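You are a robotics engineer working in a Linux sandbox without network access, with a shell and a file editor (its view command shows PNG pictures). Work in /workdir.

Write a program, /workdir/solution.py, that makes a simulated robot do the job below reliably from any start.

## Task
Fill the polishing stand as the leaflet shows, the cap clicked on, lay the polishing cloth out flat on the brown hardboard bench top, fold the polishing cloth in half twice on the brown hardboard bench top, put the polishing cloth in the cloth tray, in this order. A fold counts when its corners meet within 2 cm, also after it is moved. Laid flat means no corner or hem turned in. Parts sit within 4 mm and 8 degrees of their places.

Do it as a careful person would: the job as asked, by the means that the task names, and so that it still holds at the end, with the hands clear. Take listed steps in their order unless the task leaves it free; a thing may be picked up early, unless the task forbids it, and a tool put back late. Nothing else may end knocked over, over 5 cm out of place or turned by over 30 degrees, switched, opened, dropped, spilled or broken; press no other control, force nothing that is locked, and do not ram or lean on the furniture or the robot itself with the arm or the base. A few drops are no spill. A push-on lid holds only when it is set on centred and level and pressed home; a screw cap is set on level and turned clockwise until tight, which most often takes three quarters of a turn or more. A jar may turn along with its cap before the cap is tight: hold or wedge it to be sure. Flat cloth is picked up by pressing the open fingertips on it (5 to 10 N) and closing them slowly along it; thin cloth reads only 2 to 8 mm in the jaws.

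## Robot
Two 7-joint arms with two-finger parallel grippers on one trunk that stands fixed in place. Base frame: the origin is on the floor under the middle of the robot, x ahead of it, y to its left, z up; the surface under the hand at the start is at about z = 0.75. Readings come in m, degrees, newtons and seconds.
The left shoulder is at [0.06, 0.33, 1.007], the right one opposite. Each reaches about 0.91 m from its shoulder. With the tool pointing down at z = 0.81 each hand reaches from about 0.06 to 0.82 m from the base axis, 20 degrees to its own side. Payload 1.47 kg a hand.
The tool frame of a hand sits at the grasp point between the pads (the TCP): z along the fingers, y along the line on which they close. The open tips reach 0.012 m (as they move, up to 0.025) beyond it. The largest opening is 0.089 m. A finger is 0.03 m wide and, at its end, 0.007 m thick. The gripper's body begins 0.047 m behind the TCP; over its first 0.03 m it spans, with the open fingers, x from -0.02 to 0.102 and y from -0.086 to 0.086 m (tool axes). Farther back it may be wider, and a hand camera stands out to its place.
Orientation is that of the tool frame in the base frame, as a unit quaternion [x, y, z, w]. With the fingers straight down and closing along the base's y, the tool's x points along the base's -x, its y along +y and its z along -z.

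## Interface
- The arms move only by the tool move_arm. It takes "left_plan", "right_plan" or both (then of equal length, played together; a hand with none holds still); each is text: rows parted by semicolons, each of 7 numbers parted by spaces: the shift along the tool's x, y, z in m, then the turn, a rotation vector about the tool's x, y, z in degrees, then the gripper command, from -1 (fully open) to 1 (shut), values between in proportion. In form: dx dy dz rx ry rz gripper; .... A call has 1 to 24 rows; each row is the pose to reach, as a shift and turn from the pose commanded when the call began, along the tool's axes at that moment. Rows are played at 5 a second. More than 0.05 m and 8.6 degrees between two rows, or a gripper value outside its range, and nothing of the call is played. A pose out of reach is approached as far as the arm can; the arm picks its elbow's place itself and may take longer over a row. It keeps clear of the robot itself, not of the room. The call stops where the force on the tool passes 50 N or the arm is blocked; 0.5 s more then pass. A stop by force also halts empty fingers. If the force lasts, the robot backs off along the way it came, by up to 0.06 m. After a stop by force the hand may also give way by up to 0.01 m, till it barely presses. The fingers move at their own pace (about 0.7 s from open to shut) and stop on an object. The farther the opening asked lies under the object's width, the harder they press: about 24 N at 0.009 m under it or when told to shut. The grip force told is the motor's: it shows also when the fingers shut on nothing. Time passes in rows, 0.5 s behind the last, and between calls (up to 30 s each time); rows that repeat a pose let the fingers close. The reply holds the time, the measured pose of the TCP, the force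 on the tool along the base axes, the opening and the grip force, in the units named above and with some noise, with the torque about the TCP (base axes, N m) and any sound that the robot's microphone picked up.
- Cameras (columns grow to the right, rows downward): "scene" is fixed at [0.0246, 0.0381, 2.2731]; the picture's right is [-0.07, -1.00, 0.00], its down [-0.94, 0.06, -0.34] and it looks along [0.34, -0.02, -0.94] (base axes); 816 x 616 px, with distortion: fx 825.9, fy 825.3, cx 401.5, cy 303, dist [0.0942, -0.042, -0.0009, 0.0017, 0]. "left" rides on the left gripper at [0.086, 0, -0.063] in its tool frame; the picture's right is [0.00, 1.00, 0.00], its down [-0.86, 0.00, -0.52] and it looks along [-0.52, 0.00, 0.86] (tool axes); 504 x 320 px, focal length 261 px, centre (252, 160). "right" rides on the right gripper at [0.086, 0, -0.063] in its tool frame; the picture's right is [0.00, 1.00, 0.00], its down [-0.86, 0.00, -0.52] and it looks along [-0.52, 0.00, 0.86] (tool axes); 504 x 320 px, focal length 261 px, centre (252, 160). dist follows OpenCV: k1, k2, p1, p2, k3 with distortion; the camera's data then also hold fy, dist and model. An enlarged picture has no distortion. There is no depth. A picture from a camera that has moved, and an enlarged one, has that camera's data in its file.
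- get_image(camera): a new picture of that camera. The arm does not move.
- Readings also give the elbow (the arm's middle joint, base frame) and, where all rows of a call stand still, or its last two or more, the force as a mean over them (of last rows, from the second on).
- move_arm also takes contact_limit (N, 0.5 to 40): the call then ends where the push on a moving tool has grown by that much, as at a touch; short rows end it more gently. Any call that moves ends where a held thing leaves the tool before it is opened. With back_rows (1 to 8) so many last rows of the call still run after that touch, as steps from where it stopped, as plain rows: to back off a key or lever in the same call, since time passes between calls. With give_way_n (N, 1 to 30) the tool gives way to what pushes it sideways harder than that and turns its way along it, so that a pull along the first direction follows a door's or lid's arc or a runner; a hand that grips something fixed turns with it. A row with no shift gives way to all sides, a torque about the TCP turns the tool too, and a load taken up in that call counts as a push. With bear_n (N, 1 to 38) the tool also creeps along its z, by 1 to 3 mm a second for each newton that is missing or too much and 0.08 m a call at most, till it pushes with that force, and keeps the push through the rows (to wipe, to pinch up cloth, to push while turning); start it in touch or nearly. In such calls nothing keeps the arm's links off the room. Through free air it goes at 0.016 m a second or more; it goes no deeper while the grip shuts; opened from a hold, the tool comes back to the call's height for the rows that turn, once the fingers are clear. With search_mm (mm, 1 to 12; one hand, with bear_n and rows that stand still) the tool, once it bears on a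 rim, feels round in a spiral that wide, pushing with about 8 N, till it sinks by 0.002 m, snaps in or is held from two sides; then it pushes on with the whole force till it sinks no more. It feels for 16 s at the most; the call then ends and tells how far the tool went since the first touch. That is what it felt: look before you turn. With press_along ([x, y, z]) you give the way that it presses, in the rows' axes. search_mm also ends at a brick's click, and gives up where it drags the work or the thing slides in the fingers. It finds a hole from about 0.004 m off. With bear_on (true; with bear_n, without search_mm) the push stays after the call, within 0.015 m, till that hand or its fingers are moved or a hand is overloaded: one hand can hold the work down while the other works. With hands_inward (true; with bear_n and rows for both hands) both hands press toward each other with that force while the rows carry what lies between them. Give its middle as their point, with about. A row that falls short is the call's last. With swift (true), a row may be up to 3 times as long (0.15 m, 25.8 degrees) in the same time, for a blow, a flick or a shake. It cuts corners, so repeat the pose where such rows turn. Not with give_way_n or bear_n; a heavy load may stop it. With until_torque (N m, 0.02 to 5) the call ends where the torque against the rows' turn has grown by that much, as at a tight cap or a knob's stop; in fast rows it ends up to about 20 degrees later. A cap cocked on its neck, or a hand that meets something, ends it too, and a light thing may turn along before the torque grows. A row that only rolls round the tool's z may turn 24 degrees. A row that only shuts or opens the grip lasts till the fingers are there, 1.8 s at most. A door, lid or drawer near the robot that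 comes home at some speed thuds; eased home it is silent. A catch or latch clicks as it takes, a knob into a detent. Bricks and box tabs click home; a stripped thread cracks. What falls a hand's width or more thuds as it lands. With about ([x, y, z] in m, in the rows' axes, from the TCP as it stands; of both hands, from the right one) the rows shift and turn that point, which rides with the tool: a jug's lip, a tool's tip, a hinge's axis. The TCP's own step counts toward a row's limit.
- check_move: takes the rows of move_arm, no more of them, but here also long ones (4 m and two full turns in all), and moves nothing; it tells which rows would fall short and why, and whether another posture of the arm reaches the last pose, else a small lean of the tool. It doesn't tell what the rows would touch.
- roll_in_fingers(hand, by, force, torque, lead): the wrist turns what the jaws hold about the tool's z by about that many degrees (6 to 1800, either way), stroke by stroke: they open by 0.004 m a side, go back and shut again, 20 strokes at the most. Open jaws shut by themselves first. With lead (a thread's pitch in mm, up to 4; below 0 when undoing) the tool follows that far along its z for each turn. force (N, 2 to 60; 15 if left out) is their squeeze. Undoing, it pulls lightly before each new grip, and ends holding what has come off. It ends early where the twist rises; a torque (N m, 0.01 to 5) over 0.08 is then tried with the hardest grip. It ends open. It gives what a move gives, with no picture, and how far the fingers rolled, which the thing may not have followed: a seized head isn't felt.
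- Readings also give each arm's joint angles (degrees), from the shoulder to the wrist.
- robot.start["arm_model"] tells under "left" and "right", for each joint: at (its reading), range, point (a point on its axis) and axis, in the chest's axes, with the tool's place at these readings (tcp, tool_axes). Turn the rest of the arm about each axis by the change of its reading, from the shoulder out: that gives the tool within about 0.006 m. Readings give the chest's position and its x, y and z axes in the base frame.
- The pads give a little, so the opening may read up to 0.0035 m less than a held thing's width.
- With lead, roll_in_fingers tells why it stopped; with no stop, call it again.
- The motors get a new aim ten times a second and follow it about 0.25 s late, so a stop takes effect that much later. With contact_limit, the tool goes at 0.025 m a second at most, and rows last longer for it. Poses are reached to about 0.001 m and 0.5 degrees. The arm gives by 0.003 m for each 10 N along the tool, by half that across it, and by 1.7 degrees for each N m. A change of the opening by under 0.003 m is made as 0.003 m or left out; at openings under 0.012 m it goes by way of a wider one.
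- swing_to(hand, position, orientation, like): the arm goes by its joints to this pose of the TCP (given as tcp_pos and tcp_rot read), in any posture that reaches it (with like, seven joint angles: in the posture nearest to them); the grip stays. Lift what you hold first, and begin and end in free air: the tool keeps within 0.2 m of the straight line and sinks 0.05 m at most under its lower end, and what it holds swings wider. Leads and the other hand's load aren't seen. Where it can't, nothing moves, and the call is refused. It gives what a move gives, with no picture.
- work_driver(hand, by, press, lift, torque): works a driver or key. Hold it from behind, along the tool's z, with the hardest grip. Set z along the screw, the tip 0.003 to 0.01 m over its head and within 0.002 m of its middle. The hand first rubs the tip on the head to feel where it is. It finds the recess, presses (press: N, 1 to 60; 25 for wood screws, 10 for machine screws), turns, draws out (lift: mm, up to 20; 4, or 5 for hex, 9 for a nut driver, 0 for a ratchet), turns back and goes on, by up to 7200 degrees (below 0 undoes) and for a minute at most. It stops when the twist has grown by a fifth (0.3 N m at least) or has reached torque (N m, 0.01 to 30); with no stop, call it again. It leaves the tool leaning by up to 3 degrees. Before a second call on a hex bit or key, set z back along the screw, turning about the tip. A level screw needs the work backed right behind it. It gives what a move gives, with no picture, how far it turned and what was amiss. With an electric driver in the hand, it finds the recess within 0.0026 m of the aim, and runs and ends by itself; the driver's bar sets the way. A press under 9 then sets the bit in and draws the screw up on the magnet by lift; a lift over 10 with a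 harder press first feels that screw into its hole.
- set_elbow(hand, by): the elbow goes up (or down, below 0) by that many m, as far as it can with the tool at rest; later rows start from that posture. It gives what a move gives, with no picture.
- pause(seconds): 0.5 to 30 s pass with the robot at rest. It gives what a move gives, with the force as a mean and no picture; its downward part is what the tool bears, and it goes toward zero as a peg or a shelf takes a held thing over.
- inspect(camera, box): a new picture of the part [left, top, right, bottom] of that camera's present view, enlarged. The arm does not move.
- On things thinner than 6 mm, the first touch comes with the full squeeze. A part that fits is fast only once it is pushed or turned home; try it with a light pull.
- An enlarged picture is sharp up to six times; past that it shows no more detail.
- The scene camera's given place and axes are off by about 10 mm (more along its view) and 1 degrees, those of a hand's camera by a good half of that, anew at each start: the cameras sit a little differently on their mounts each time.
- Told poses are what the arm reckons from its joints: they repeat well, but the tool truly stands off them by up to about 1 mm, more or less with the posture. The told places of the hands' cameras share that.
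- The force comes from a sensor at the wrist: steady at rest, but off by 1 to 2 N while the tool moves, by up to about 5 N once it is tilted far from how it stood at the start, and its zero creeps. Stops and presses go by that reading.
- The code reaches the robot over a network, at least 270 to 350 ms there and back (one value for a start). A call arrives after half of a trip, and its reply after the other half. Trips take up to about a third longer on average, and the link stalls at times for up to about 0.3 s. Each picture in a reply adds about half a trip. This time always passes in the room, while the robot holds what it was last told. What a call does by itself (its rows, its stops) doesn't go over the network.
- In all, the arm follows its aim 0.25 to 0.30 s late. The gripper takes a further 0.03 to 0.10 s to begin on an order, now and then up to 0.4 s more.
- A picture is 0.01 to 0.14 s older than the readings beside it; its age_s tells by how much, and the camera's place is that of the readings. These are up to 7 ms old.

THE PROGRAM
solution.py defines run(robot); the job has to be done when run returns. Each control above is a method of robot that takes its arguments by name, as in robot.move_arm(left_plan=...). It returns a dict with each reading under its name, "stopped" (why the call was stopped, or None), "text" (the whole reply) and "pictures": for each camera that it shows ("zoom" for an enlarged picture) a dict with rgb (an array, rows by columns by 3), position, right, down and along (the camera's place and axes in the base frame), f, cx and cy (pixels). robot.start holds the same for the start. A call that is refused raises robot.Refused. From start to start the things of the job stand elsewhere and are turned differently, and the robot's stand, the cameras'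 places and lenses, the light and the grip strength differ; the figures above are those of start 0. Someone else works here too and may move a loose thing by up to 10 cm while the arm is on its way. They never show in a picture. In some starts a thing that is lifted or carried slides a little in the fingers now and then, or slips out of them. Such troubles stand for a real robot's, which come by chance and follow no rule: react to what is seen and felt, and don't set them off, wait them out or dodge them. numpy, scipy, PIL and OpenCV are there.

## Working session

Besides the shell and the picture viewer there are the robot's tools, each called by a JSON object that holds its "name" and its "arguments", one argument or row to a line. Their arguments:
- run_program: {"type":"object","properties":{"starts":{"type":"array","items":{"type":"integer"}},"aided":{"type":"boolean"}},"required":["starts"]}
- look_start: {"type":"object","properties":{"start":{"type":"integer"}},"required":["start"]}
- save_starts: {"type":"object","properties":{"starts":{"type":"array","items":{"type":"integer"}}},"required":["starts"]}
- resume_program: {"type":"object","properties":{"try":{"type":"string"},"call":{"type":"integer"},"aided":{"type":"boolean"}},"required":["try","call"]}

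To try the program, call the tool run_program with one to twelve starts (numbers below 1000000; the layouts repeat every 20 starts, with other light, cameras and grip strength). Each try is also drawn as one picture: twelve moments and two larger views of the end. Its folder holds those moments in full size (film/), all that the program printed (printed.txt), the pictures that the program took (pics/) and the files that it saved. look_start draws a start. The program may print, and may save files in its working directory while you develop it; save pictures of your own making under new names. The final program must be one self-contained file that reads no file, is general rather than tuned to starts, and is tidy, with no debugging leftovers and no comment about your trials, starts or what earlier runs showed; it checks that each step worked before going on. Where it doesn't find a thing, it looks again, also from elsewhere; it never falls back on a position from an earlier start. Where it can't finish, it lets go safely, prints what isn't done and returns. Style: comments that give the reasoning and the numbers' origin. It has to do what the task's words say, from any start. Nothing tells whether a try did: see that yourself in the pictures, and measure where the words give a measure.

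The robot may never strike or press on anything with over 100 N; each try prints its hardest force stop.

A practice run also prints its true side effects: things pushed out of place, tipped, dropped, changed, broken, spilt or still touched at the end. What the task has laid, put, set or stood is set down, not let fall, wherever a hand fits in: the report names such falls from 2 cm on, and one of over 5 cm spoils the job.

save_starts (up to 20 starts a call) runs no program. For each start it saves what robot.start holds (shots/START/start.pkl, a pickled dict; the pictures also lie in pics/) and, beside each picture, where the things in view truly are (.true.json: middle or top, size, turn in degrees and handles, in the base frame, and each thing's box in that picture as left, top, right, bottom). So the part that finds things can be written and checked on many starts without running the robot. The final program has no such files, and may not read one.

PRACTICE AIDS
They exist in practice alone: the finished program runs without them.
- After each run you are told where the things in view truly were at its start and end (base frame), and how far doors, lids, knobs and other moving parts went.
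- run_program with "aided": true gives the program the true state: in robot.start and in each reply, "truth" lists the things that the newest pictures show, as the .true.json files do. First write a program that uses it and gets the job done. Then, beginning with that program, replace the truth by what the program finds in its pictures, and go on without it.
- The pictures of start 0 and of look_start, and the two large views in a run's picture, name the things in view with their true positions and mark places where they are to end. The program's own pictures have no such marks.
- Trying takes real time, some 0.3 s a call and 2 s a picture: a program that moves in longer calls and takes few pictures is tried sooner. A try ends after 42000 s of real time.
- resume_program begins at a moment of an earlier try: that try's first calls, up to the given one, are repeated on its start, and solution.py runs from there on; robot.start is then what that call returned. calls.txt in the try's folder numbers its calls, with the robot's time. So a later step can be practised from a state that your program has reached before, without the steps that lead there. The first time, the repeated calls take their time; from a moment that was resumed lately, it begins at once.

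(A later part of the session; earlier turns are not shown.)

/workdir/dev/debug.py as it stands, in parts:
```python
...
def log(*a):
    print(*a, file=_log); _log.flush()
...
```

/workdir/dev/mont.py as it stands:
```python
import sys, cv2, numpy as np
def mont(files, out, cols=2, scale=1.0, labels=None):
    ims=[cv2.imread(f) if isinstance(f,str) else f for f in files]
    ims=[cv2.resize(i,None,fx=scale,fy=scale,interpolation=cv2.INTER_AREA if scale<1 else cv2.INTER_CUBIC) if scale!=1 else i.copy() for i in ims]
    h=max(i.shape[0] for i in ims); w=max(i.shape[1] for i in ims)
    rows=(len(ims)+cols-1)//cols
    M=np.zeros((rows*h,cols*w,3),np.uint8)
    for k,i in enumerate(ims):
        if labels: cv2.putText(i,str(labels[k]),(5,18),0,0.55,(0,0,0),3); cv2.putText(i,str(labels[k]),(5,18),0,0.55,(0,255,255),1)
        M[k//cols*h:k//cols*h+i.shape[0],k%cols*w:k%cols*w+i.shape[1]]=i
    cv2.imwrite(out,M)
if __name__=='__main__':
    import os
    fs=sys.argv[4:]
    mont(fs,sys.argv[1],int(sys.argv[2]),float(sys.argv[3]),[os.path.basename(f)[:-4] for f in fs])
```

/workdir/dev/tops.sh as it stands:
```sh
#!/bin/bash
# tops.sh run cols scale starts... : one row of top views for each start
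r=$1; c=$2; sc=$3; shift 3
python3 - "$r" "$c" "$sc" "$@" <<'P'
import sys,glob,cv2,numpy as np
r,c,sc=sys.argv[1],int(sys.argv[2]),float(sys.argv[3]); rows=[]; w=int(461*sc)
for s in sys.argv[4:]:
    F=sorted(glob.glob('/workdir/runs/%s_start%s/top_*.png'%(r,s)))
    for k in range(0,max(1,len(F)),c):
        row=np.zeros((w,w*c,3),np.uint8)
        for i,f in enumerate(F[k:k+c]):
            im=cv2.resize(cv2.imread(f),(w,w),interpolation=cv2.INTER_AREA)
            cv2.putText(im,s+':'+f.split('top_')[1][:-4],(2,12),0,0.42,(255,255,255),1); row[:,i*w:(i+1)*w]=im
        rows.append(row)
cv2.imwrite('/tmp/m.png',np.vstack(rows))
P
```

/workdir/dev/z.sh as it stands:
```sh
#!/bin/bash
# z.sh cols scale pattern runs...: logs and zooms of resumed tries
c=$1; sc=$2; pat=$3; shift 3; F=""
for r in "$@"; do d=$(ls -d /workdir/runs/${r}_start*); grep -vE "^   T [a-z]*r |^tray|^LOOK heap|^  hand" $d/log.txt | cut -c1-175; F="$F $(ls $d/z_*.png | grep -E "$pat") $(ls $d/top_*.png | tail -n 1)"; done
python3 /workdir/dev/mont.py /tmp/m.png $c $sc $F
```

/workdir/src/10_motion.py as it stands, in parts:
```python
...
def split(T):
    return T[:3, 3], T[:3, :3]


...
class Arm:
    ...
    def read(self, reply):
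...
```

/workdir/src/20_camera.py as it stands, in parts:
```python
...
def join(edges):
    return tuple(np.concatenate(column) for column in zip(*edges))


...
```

```bash
cd /workdir; dev/z.sh 4 0.85 '.' 046 | grep -vE "T land|open 0.99|apex None"
```

```text
VARIANT first=dict(sense=1,apex=0.49,margin=-0.008),spy1=False,to=90,second=dict(sense=1,apex=0.49,margin=-0.008,pitches=(3,3),insets=(0.02,0.018),mid=1)
   landed l h -0.4 F 11 r h -0.0 F 12
   pinch l w 4.9 h 1.0 r w 3.2 h 1.1
   over None 0.0029 0.0029
LOOK fold t=606 n=14 r=2 area 0.517 sides 312 158 322 158 diag 353 355 box 162 323 wav 4 whole True flat False flaws 1.1 1.1 1.1 1.0
  TRUE open 0.52 top 17 sides 308 7 304 20 diag 312 300 at [[81, 157, 1], [75, -151, 1], [81, -155, 3], [73, 149, 17]]
  GAPS one [  7.  20. 300. 304. 308. 312.]
   differs 0.00 0.00
   swivelled left 89 [0. 0.] None [-0.3  1.1  6.4]
LOOK turn t=631 n=24 r=3 area 0.514 sides 312 160 315 162 diag 348 356 box 318 162 wav 5 whole True flat False flaws 1.4 1.2 1.0 1.8
  TRUE open 0.51 top 16 sides 310 7 305 19 diag 313 302 at [[-152, 86, 1], [157, 64, 1], [161, 70, 3], [-144, 78, 16]]
  GAPS turn [  7.  19. 302. 305. 310. 313.]
   landed l h -0.8 F 10 r h -1.0 F 10
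   pinch l w 6.8 h 2.0 r w 3.6 h 1.9
   T pinchl [[329, 131, 1], [595, 119, 1], [599, 125, 3], [328, 134, 6]] top 0.772
   T apexl [[485, 124, 73], [594, 120, 1], [598, 126, 3], [485, 126, 78]] top 0.844
   over None 0.0068 0.0036
   T overl [[557, 118, 10], [603, 120, 1], [607, 125, 3], [557, 121, 15]] top 0.78
   T leftl [[598, 116, 17], [602, 123, 1], [606, 128, 3], [607, 124, 4]] top 0.773
LOOK fold t=664 n=45 r=6 area 0.260 sides 159 158 154 158 diag 221 224 box 160 163 wav 6 whole True flat False flaws 1.1 1.5 1.2 1.1
  TRUE open 0.27 top 22 sides 8 7 4 10 diag 13 6 at [[70, 69, 7], [72, 74, 1], [76, 80, 3], [77, 76, 4]]
  GAPS two [ 4.  6.  7.  8. 10. 13.]
wall 342.11052346229553
```

View /tmp/m.png

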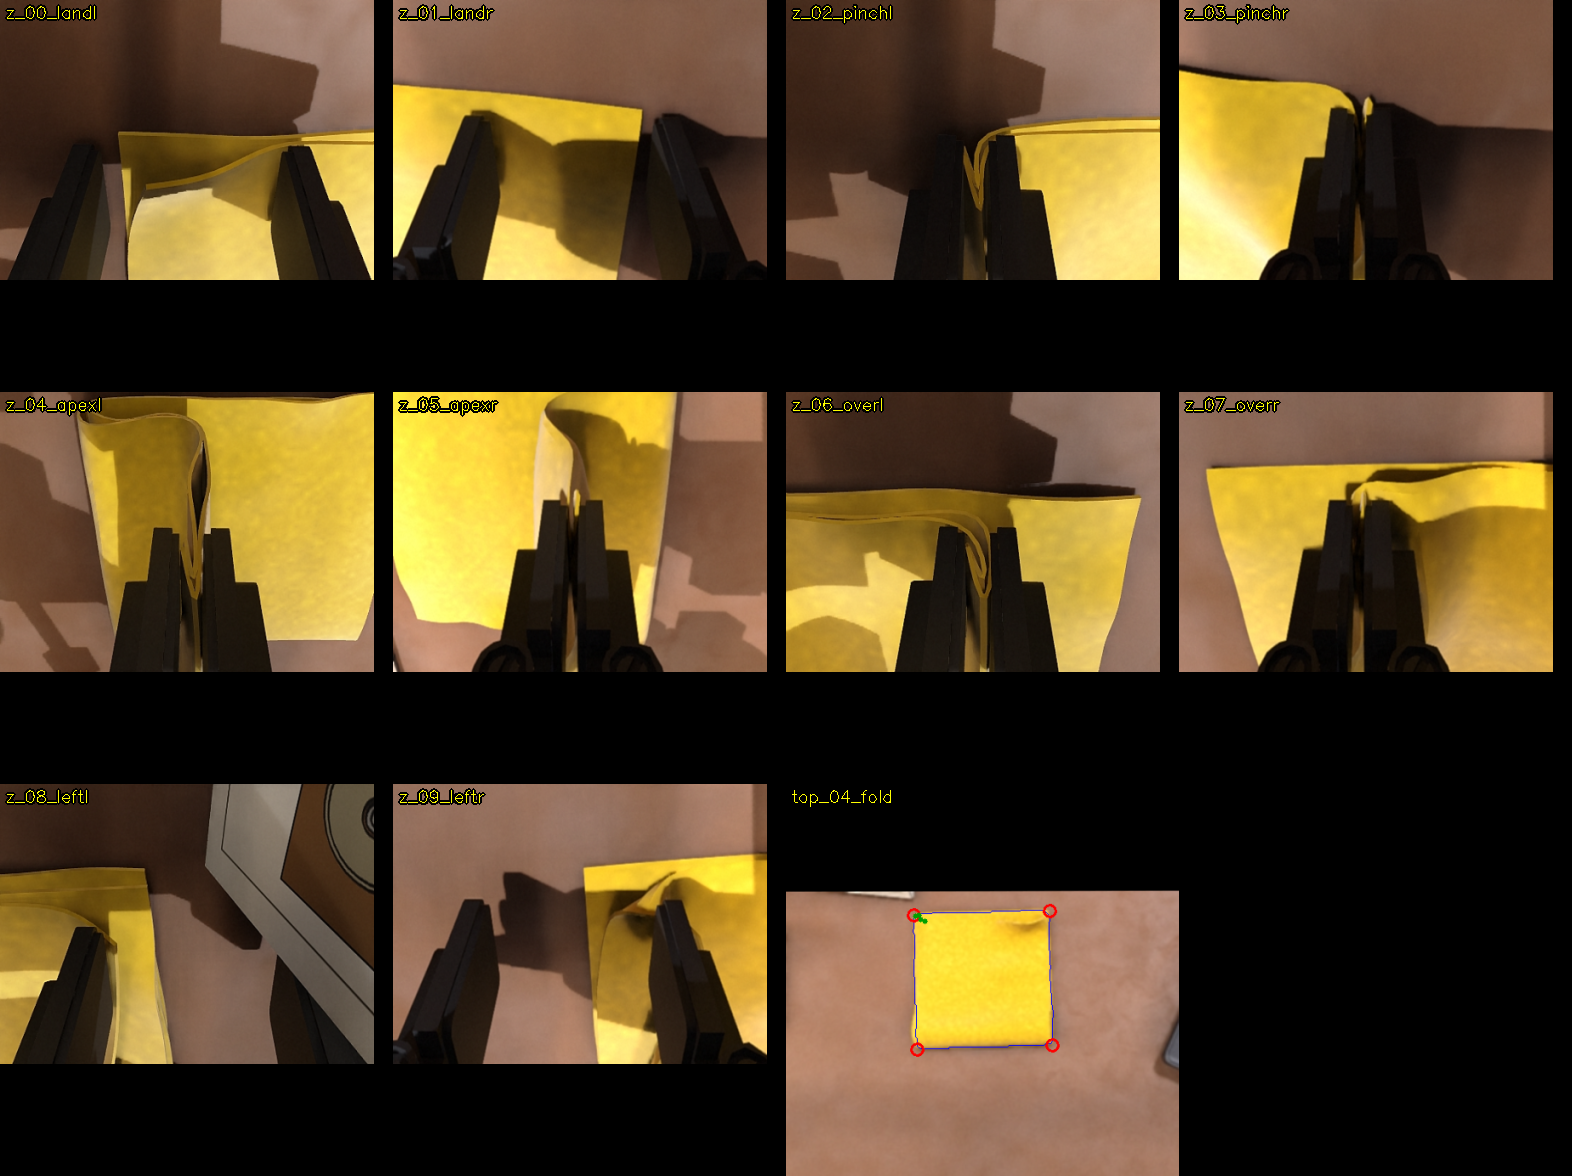

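```bash
cd /workdir; dev/tops.sh 039 12 0.33 13 18 8 6 7
```

```text
(no output)
```

View /tmp/m.png

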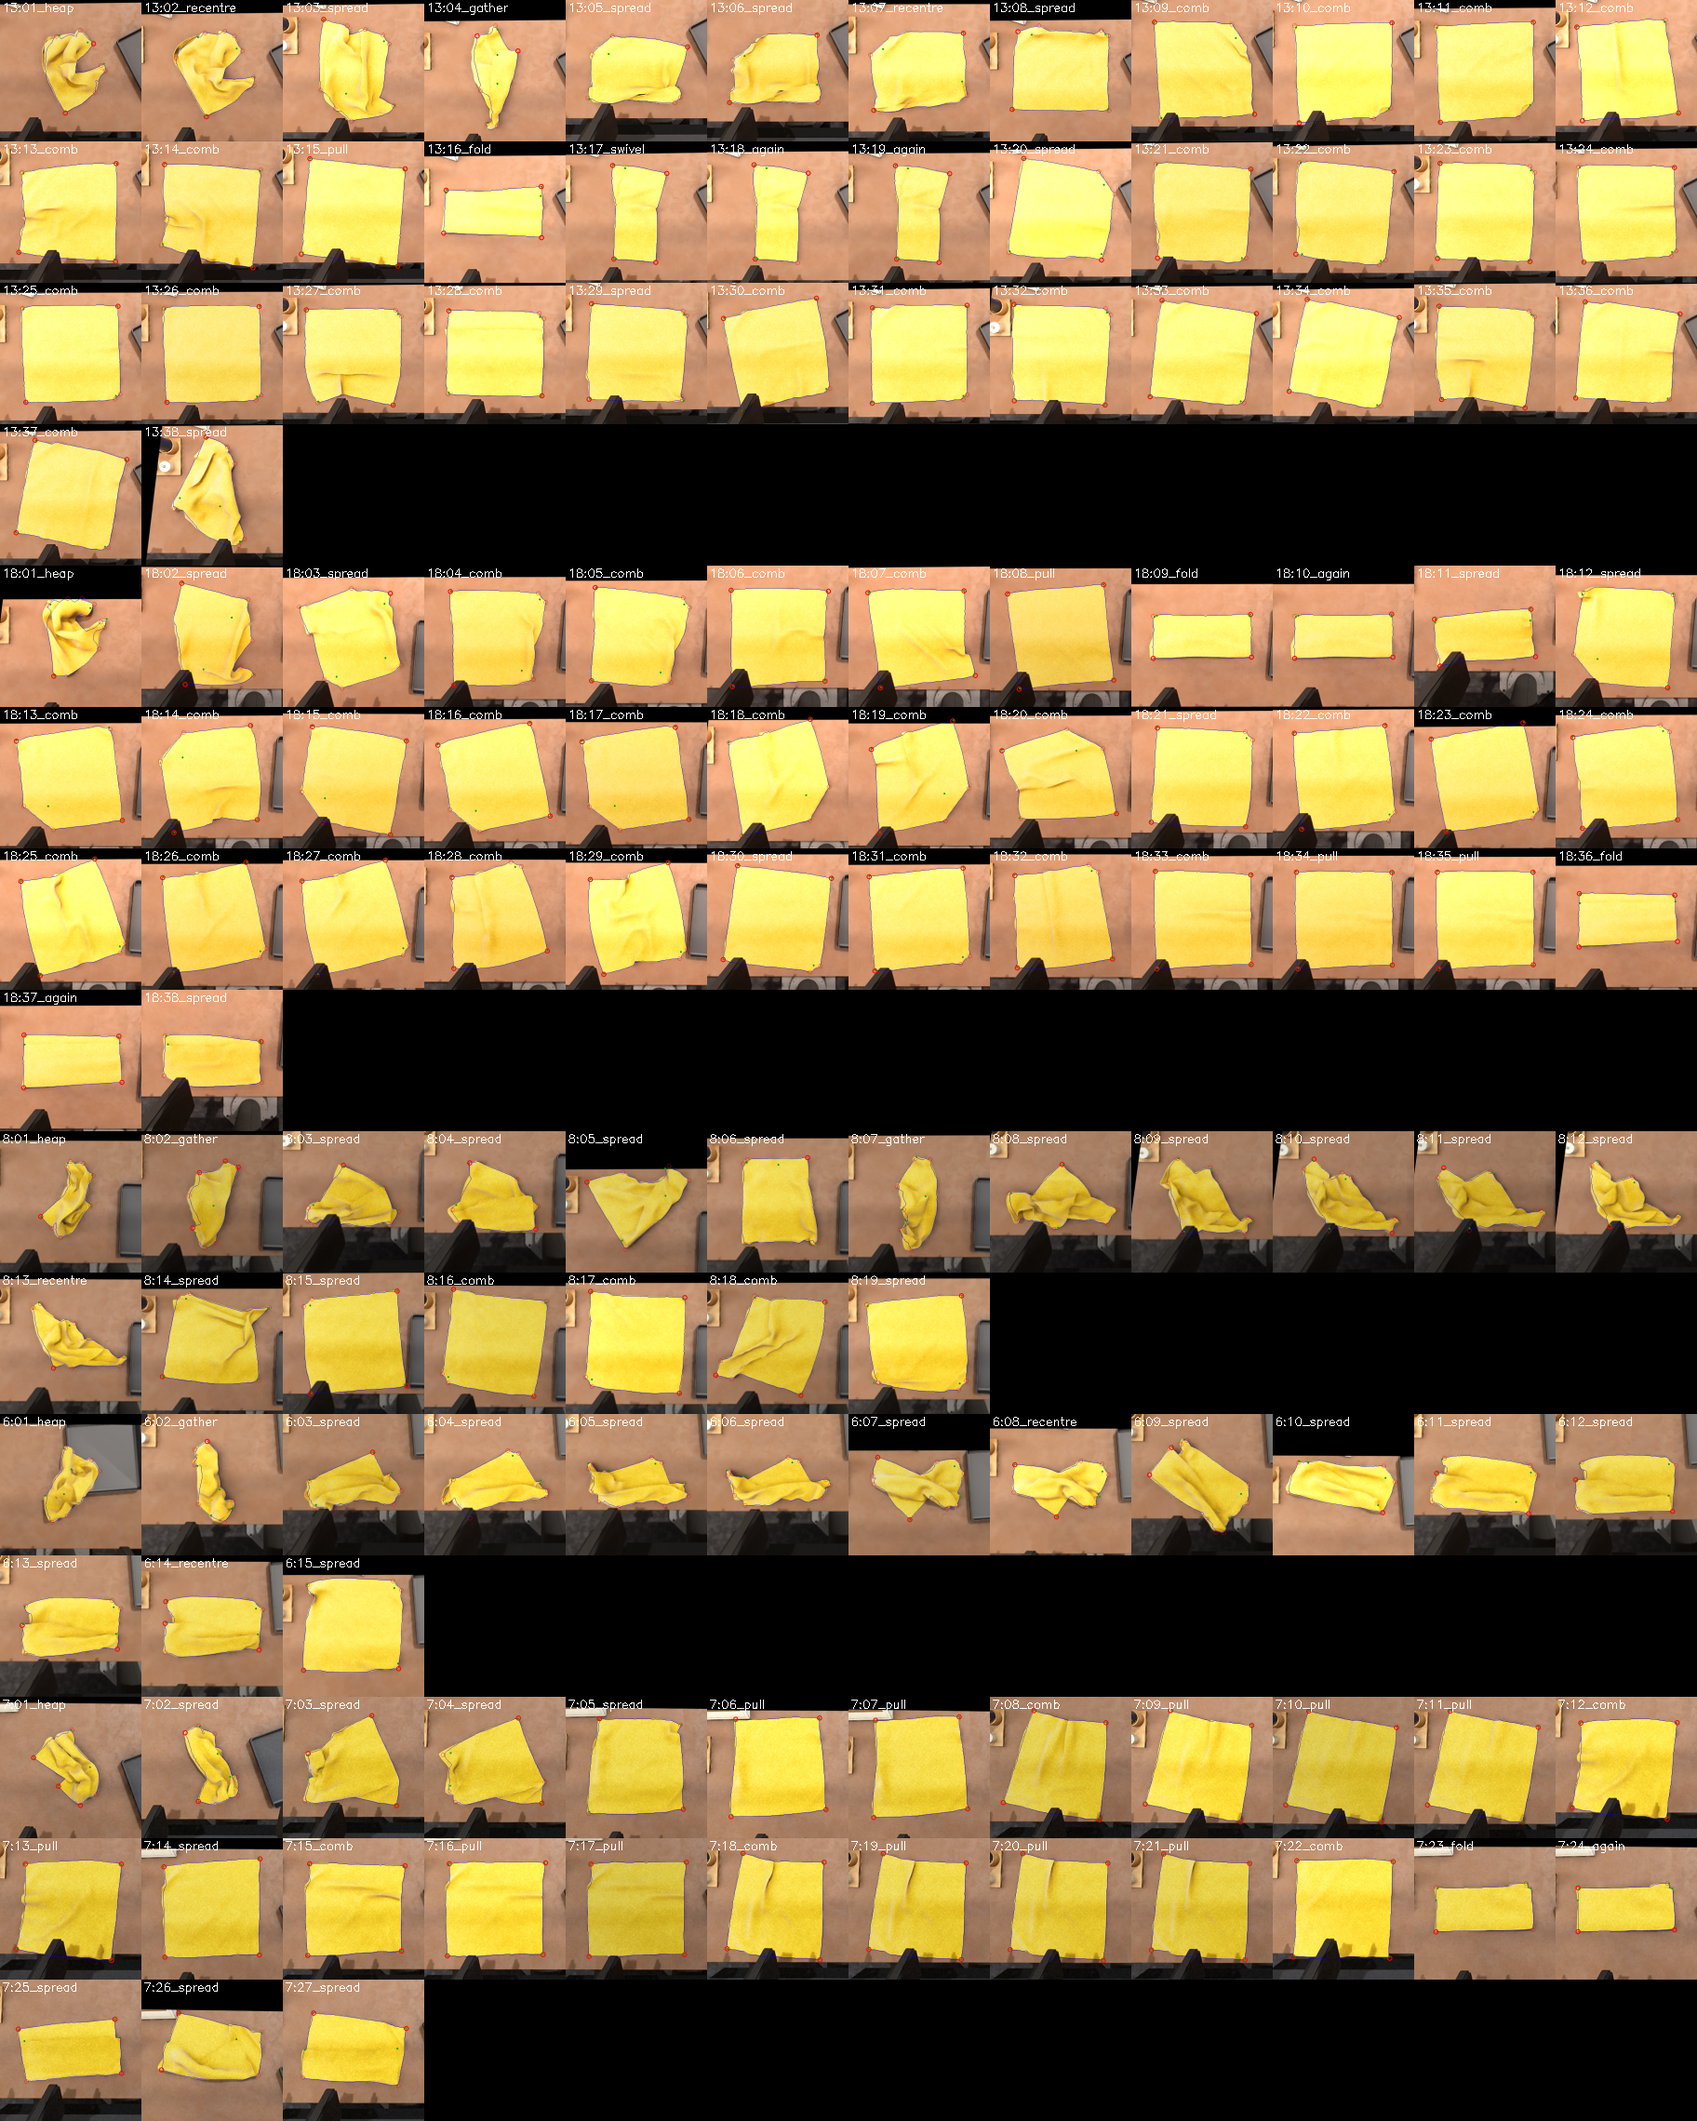

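```bash
cd /workdir && for s in 8 6; do echo "== $s"; sed -n '/^site/,$p' runs/039_start$s/log.txt | grep -vE "TRUE|differs|tidy gaps" | sed -E 's/^LOOK ([a-z]+) t=[0-9]+ n=[0-9]+ r=[0-9]+ area ([0-9.]+).*flaws/\nLOOK \1 \2 flaws/; s/\[[^]]*\]//g' | tr -s ' ' | tr '\n' ' ' | sed 's/LOOK/\nLOOK/g' | cut -c1-260 | head -17; done; grep -A1 "^LOOK" runs/039_start13/log.txt | grep TRUE | sed -n '23,33p' | cut -c1-150
```

```text
== 8
site -0.45692409452428945  
LOOK heap 0.208 flaws 1.9 2.3 2.7 1.1 2.0 2.5  no way to spread  gather left -2.239580244676498 0  landed l h 8.0 F 4  pinch l w 2.5  
LOOK gather 0.263 flaws 3.0 1.5 1.5 0.9 2.8 1.3 2.7  spread cost 9.3 sense 1 angle 71 (-135.0, -45.0)   landed l h 4.5 F 2 r h 4.5 F 6  pinch l w 5.5 r w 4.7  taut at 215 pull 1.9 w 3.5 4.0  laid None 0.0035 0.004  
LOOK spread 0.375 flaws 2.1 2.6 0.9 2.9 2.5 2.9  spread cost 4.9 sense 1 angle 1 (45.0, 135.0)   landed l h 5.5 F 5 r h 3.2 F 7  pinch l w 8.5 r w 16.0  taut at 217 pull 1.4 w 7.5 15.5  laid None 0.0073 0.016  
LOOK spread 0.439 flaws 1.6 2.5 1.1 2.0 2.6  spread cost 7.1 sense -1 angle -48 (-45.0, 45.0)   landed l h 1.9 F 7 r h 3.1 F 7  pinch l w 2.7 r w 12.5  taut at 210 pull 5.8 w 2.7 8.5  laid None 0.0027 0.008  
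LOOK spread 0.468 flaws 1.8 2.9 1.3 1.9  spread cost 4.7 sense 1 angle -60 (45.0, 135.0)   landed l h 3.1 F 8 r h 6.0 F 5  pinch l w 3.2 r w 4.5  taut at 180 pull 1.4 w 2.5 3.5  laid None 0.0025 0.004  
LOOK spread 0.636 flaws 2.8 1.1 2.2  gather left 52.417256263192826 0  landed l h 2.6 F 8  pinch l w 3.5  
LOOK gather 0.279 flaws 2.0 2.3 1.7 1.7 2.2  spread cost 7.7 sense 1 angle 86 (45.0, -45.0)   landed l h 5.9 F 4 r h 5.6 F 6  pinch l w 9.5 r w 8.8  taut at 211 pull 6.1 w 4.5 3.5  laid None 0.004 0.004  
LOOK spread 0.393 flaws 2.0 2.4 1.5 1.7 2.7 2.7  spread cost 5.3 sense 1 angle 4 (45.0, -45.0)   landed l h 3.4 F 5 r h 2.5 F 7  pinch l w 8.5 r w 3.5  taut at 144 pull 2.2 w 7.3 3.5  laid None 0.0073 0.0035  
LOOK spread 0.386 flaws 1.7 1.8 2.0  spread cost 6.1 sense 1 angle 1 (45.0, -45.0)   landed l h 2.5 F 6 r h 2.9 F 8  pinch l w 4.7 r w 3.5  taut at 149 pull 3.8 w 4.7 3.5  laid None 0.0047 0.0032  
LOOK spread 0.362 flaws 1.6 2.3 1.3 2.4 1.8  spread cost 3.8 sense 1 angle -3 (45.0, 135.0)   landed l h 2.2 F 7 r h 2.5 F 7  pinch l w 4.0 r w 3.2  taut at 164 pull 3.2 w 4.5 3.2  laid None 0.004 0.0032  
LOOK spread 0.374 flaws 2.1 2.4 1.5 2.4 1.9  spread cost 4.3 sense 1 angle 2 (45.0, 135.0)   landed l h 2.4 F 8 r h 2.4 F 7  pinch l w 4.5 r w 8.8  taut at 178 pull 2.7 w 4.7 4.5  laid None 0.0045 0.0045  
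LOOK spread 0.308 flaws 2.9 3.0 2.2 1.5  steer by 0 angle -30 half 0.09   slid None   
LOOK recentre 0.300 flaws 2.7 1.5  spread cost 10.3 sense -1 angle -21 (135.0, 45.0)   landed l h 3.9 F 3 r h 3.1 F 7  pinch l w 2.7 r w 4.7  taut at 165 pull 4.2 w 2.7 3.5  laid None 0.0027 0.0035  
LOOK spread 0.762 flaws 2.5 2.9 2.9 1.5  spread cost 4.3 sense 1 angle -2 (45.0, -45.0)   landed l h 1.9 F 8 r h 1.9 F 7  pinch l w 0.0 r w 2.5  landed l h 2.0 F 9  pinch l w 3.5  taut at 231 pull 7.7 w 2.5 2.5  laid None 0.0025 0.0025  
LOOK spread 1.001 flaws 1.5 0.9 2.9 2.8 1.3  comb by 85 overhang 63  steer by 85 angle -45 half 0.09   slid None   
LOOK comb 0.987 flaws 1.1 1.9 1.0 2.9 2.8  comb by 8 overhang 65  steer by 8 angle 0 half 0.09   slid None   
== 6
site -0.5193700884085429  
LOOK heap 0.238 flaws 2.6 2.7  gather left -107.1250600315982 0  landed l h 5.4 F 5  pinch l w 7.9  
LOOK gather 0.187 flaws 1.9 1.1 3.0 2.5  spread cost 7.1 sense 1 angle 106 (-135.0, -45.0)   landed l h 4.9 F 6 r h 9.1 F 6  pinch l w 10.8 r w 10.4  taut at 191 pull 2.4 w 6.5 3.6  laid None 0.0065 0.0036  
LOOK spread 0.356 flaws 2.9 2.8 1.1 2.5  spread cost 6.3 sense 1 angle 2 (45.0, 135.0)   landed l h 2.3 F 6 r h 4.0 F 6  pinch l w 12.2 r w 3.6  taut at 209 pull 4.3 w 4.7 3.2  laid None 0.0047 0.0032  
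LOOK spread 0.403 flaws 2.9 2.8 2.6 2.9  spread cost 8.0 sense 1 angle 7 (-135.0, -45.0)   landed l h 2.9 F 8 r h 3.1 F 6  pinch l w 8.3 r w 7.9  taut at 206 pull 2.4 w 4.0 5.0  laid None 0.004 0.005  
LOOK spread 0.343 flaws 3.0 1.8 2.1 2.8 2.6 2.4 2.7  spread cost 4.9 sense 1 angle -1 (45.0, -45.0)   landed l h 2.9 F 8 r h 3.6 F 6  pinch l w 6.5 r w 5.0  taut at 213 pull 6.4 w 6.1 4.7  laid None 0.0061 0.0047  
LOOK spread 0.321 flaws 2.8 2.8 2.6 2.8 2.8  spread cost 10.2 sense -1 angle 13 (135.0, 45.0)   landed l h 3.2 F 7 r h 2.4 F 7  pinch l w 2.5 r w 2.9  taut at 274 pull 0.2 w 2.2 2.9  laid None 0.0022 0.0029  
LOOK spread 0.367 flaws 2.4 2.4 2.7 0.8 2.8 1.1  steer by 0 angle 0 half 0.09   slid None   
LOOK recentre 0.362 flaws 0.5 2.9 1.9 2.4 2.6 2.7 1.1 2.6  spread cost 5.3 sense 1 angle 33 (45.0, -45.0)   landed l h 2.3 F 8 r h 1.9 F 6  pinch l w 2.5 r w 3.6  taut at 172 pull 1.5 w 2.5 2.5  laid None 0.0025 0.0025  
LOOK spread 0.512 flaws 2.3 2.3 1.2 1.5  spread cost 6.0 sense -1 angle -24 (-45.0, 45.0)   landed l h 2.4 F 8 r h 1.5 F 6  pinch l w 4.3 r w 10.8  taut at 241 pull 2.2 w 3.6 10.4  laid None 0.0036 0.0104  
LOOK spread 0.429 flaws 1.4 2.5 2.4 1.8 1.8  spread cost 4.0 sense 1 angle -11 (45.0, 135.0)   landed l h 4.3 F 7 r h 3.5 F 6  pinch l w 5.8 r w 3.6  taut at 249 pull 4.0 w 5.8 3.2  laid None 0.0058 0.0032  
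LOOK spread 0.538 flaws 0.8 2.6 1.5 2.0  spread cost 3.1 sense 1 angle -6 (45.0, 135.0)   landed l h 2.2 F 7 r h 2.2 F 9  pinch l w 4.7 r w 14.0  taut at 255 pull 1.6 w 4.7 13.7  laid None 0.0047 0.0137  
LOOK spread 0.576 flaws 1.1 2.5 1.2 2.1  spread cost 3.4 sense 1 angle -1 (45.0, 135.0)   landed l h 2.5 F 8 r h 2.7 F 7  pinch l w 4.3 r w 4.3  taut at 241 pull 5.6 w 4.0 4.3  laid None 0.004 0.004  
LOOK spread 0.548 flaws 1.3 2.4 3.0 1.1 1.7  steer by 0 angle 0 half 0.09   slid None   
LOOK recentre 0.561 flaws 1.4 2.4 1.6 1.5 1.7  spread cost 5.6 sense -1 angle -5 (-45.0, 45.0)   landed l h 1.7 F 8 r h 2.0 F 7  pinch l w 2.9 r w 2.5  taut at 230 pull 8.6 w 3.2 2.5  laid None 0.0029 0.0025  
LOOK spread 0.936 flaws 1.4 2.9 2.6 2.3 1.6  comb by -87 overhang 68  steer by -87 angle 45 half 0.09   slid None  Traceback (most recent call last):  File "solution.py", line 3028, in run  job.do_cloth(kits); log('DONE')  ~~~~~~~~~~~~^^^^^^^^^  File "solution
  TRUE open 0.99 top 12 sides 305 301 295 298 diag 433 414 at [[160, 147, 1], [-145, 154, 12], [-159, -146, 1], [136, -150, 12]]
  TRUE open 0.96 top 19 sides 309 308 291 277 diag 428 409 at [[148, -156, 1], [147, 153, 12], [-161, 140, 1], [-129, -149, 12]]
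  TRUE open 0.99 top 13 sides 308 304 296 292 diag 434 414 at [[155, -153, 1], [146, 155, 12], [-158, 148, 1], [-137, -147, 12]]
  TRUE open 0.99 top 12 sides 308 303 296 295 diag 436 414 at [[156, -153, 1], [146, 155, 12], [-157, 150, 1], [-139, -145, 12]]
  TRUE open 0.91 top 35 sides 303 244 298 301 diag 421 387 at [[144, 156, 1], [-156, 116, 12], [-167, -128, 1], [130, -144, 12]]
  TRUE open 0.88 top 15 sides 268 304 257 298 diag 411 387 at [[142, 150, 1], [-126, 152, 12], [-137, -152, 1], [120, -147, 12]]
  TRUE open 0.97 top 17 sides 307 306 281 301 diag 433 412 at [[160, 145, 11], [-147, 153, 7], [-154, -153, 2], [127, -154, 12]]
  TRUE open 0.96 top 15 sides 307 309 285 296 diag 439 405 at [[179, -124, 11], [116, 176, 8], [-187, 118, 0], [-115, -157, 12]]
  TRUE open 0.99 top 14 sides 306 307 300 292 diag 441 410 at [[155, -155, 11], [148, 151, 8], [-159, 155, 1], [-137, -144, 12]]
  TRUE open 0.98 top 17 sides 307 293 302 301 diag 438 412 at [[158, 150, 11], [-149, 149, 7], [-167, -143, 1], [135, -150, 12]]
  TRUE open 0.98 top 15 sides 307 312 299 289 diag 437 415 at [[129, -174, 11], [171, 130, 8], [-138, 172, 1], [-156, -126, 12]]
```

```bash
cd /workdir && cat > dev/t_flaps.py <<'E'
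import re,glob,sys,numpy as np
for d in sorted(glob.glob('/workdir/runs/%s_start*'%sys.argv[1])):
    L=open(d+'/log.txt').read().split('\n'); out=[]
    for i,l in enumerate(L):
        if l.startswith('LOOK') and i+1<len(L) and 'TRUE' in L[i+1]:
            tag=l.split()[1]; a=float(re.search(r'area ([\d.]+)',l).group(1)); C=np.array(eval(L[i+1].split(' at ')[1]),float)
            if a<0.78: out.append('%s:%.2f'%(tag[0],a)) if tag!='again' else 0; continue
            D=lambda i,j:np.linalg.norm(C[i%4,:2]-C[j%4,:2])
            bad=['%d:%.0f/z%.0f'%(k,620-D(k,k+1)-D(k,k-1),C[k,2]) for k in range(4) if D(k,k+1)<300 and D(k,k-1)<300]
            out.append('%s:%.2f%s%s'%(tag[0],a,'['+' '.join(bad)+']' if bad else '','*' if 'flat True' in l else ''))
    print(d.split('_')[-1],' '.join(out))
E
python3 dev/t_flaps.py 039
```

```text
start12 h:0.37 s:0.75 s:1.01 p:1.02* f:0.46 s:0.57 s:0.33 s:0.44 s:0.46 s:0.92 p:0.93 p:0.93 c:0.93 p:0.94 p:0.95 c:1.01* f:0.53 s:0.50 s:0.46 s:0.52 s:0.51
start13 h:0.31 r:0.42 s:0.60 g:0.27 s:0.61 s:0.59 r:0.72 s:0.82[2:134/z1 3:127/z1] c:0.95[3:93/z1] c:0.99[3:42/z6] c:0.98 c:0.96 c:0.94 c:0.95 p:1.02* f:0.48 s:0.46 s:0.95[3:118/z1] c:0.97[3:75/z12] c:0.98[2:64/z1 3:66/z12] c:1.01[3:27/z12] c:0.98[3:52/z12] c:1.01[3:32/z12] c:1.01[3:29/z12] c:0.93[2:78/z1] c:0.89[0:54/z1 3:65/z12] s:0.98 c:0.99[3:40/z12] c:0.99[3:28/z12] c:1.00 c:1.00[3:32/z12] c:0.98[3:35/z12] c:0.96 c:0.98 c:0.98[3:34/z12] s:0.50
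start14 h:0.37 s:0.78 s:0.90[1:95/z8] c:0.89[1:102/z9] p:0.91[1:85/z7] c:0.89[1:93/z8] c:0.85[1:120/z7] p:0.93 p:0.92 c:0.99 f:0.46 s:0.53 s:0.56 s:0.58 s:0.48 s:0.45 r:0.47 s:0.51 s:0.95[3:51/z8] c:0.91[0:28/z1 3:58/z8] c:0.97[1:35/z3] p:0.98 p:0.99 f:0.45 s:0.53 s:0.47 s:0.52
start15 h:0.35 s:0.56 s:0.67 s:0.66 s:1.02 p:1.02* f:0.55 s:0.54 f:0.29 g:0.24 g:0.27 s:0.43 s:0.46 s:0.52 r:0.54 s:0.60 s:0.98 p:1.00 p:1.00* f:0.44 s:0.94[0:73/z1] c:0.96[0:65/z1] c:1.00 p:1.02* f:0.46
start16 h:0.29 s:0.63 s:0.35 s:0.31 s:0.43 s:0.45 r:0.45 s:0.57 s:0.93[2:75/z1] p:0.94[2:64/z1] p:0.96[2:45/z1] p:0.95 c:0.96[2:25/z1] p:0.97 c:0.98 p:0.98 p:0.99 s:1.01* f:0.50 s:0.49 f:0.24 s:0.25
start17 h:0.23 s:0.37 s:0.55 s:0.79[1:94/z1 2:174/z4] c:0.93 c:0.90[1:103/z1 2:97/z8] p:0.95 p:0.98 c:0.91[2:79/z1] c:0.94 c:0.98 c:0.92 s:1.01 p:1.03* f:0.47 s:0.57 s:0.51 s:0.64 s:0.60
start18 h:0.32 s:0.69 s:0.79[0:88/z3 1:167/z4 2:273/z1 3:194/z1] c:0.88[1:89/z1 2:156/z1] c:0.88[1:93/z1 2:159/z1] c:0.97 c:0.95 p:1.01* f:0.46 s:0.51 s:0.96[1:156/z1 2:108/z25] c:0.97[1:135/z2] c:0.93[0:100/z1 1:125/z1] c:0.96[1:136/z2] c:0.98[1:125/z2] c:0.96[1:134/z4] c:0.92[0:93/z1 1:126/z4] c:0.88[0:97/z1 1:133/z1 2:99/z1 3:63/z1] c:0.85[0:146/z1 1:134/z13] s:1.01[1:37/z1] c:1.00[0:29/z1 1:39/z1] c:1.01[1:36/z1] c:1.00[0:26/z1 1:32/z1] c:0.91[0:71/z1 1:47/z1] c:0.97[0:48/z1 1:35/z1] c:0.98[0:44/z1 1:35/z1] c:0.87[0:113/z1 1:118/z1] c:0.90[0:63/z1 1:63/z1] s:1.01[1:33/z1] c:1.00[1:38/z1] c:0.94[1:74/z1] c:0.99 p:1.01 p:1.01 f:0.53 s:0.50
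start19 h:0.24 s:0.42 s:0.98 p:1.01 p:1.01* f:0.47 s:0.58 s:0.47 s:0.86[0:103/z16] p:0.93[0:54/z17] p:0.97 c:0.97 p:1.00 f:0.46 s:0.56 s:0.52 s:0.58 s:0.38 s:0.60 r:0.68
start3 h:0.22 s:0.39 s:0.46 s:0.53 s:0.55 s:0.54 r:0.56 s:0.45 s:0.45 s:0.80[0:105/z1 1:150/z4 2:111/z1 3:67/z1] c:0.87[0:57/z1 1:118/z3 2:91/z1 3:30/z1]
start6 h:0.24 g:0.19 s:0.36 s:0.40 s:0.34 s:0.32 s:0.37 r:0.36 s:0.51 s:0.43 s:0.54 s:0.58 s:0.55 r:0.56 s:0.94[1:89/z1 2:58/z1]
start7 h:0.27 s:0.24 s:0.63 s:0.67 s:0.92[2:78/z1] p:0.94[2:47/z1] p:0.94[2:46/z1] c:0.92 p:0.97 p:1.00 p:1.00 c:0.97 p:0.98 s:0.98 c:0.93 p:0.97 p:0.97 c:0.94 p:0.95 p:0.97 p:0.97 c:1.02* f:0.46 s:0.57 s:0.57 s:0.67
start8 h:0.21 g:0.26 s:0.38 s:0.44 s:0.47 s:0.64 g:0.28 s:0.39 s:0.39 s:0.36 s:0.37 s:0.31 r:0.30 s:0.76 s:1.00[3:45/z1] c:0.99[3:48/z1] c:0.99[3:44/z1] c:0.77 s:0.94[2:90/z7 3:55/z1]
```

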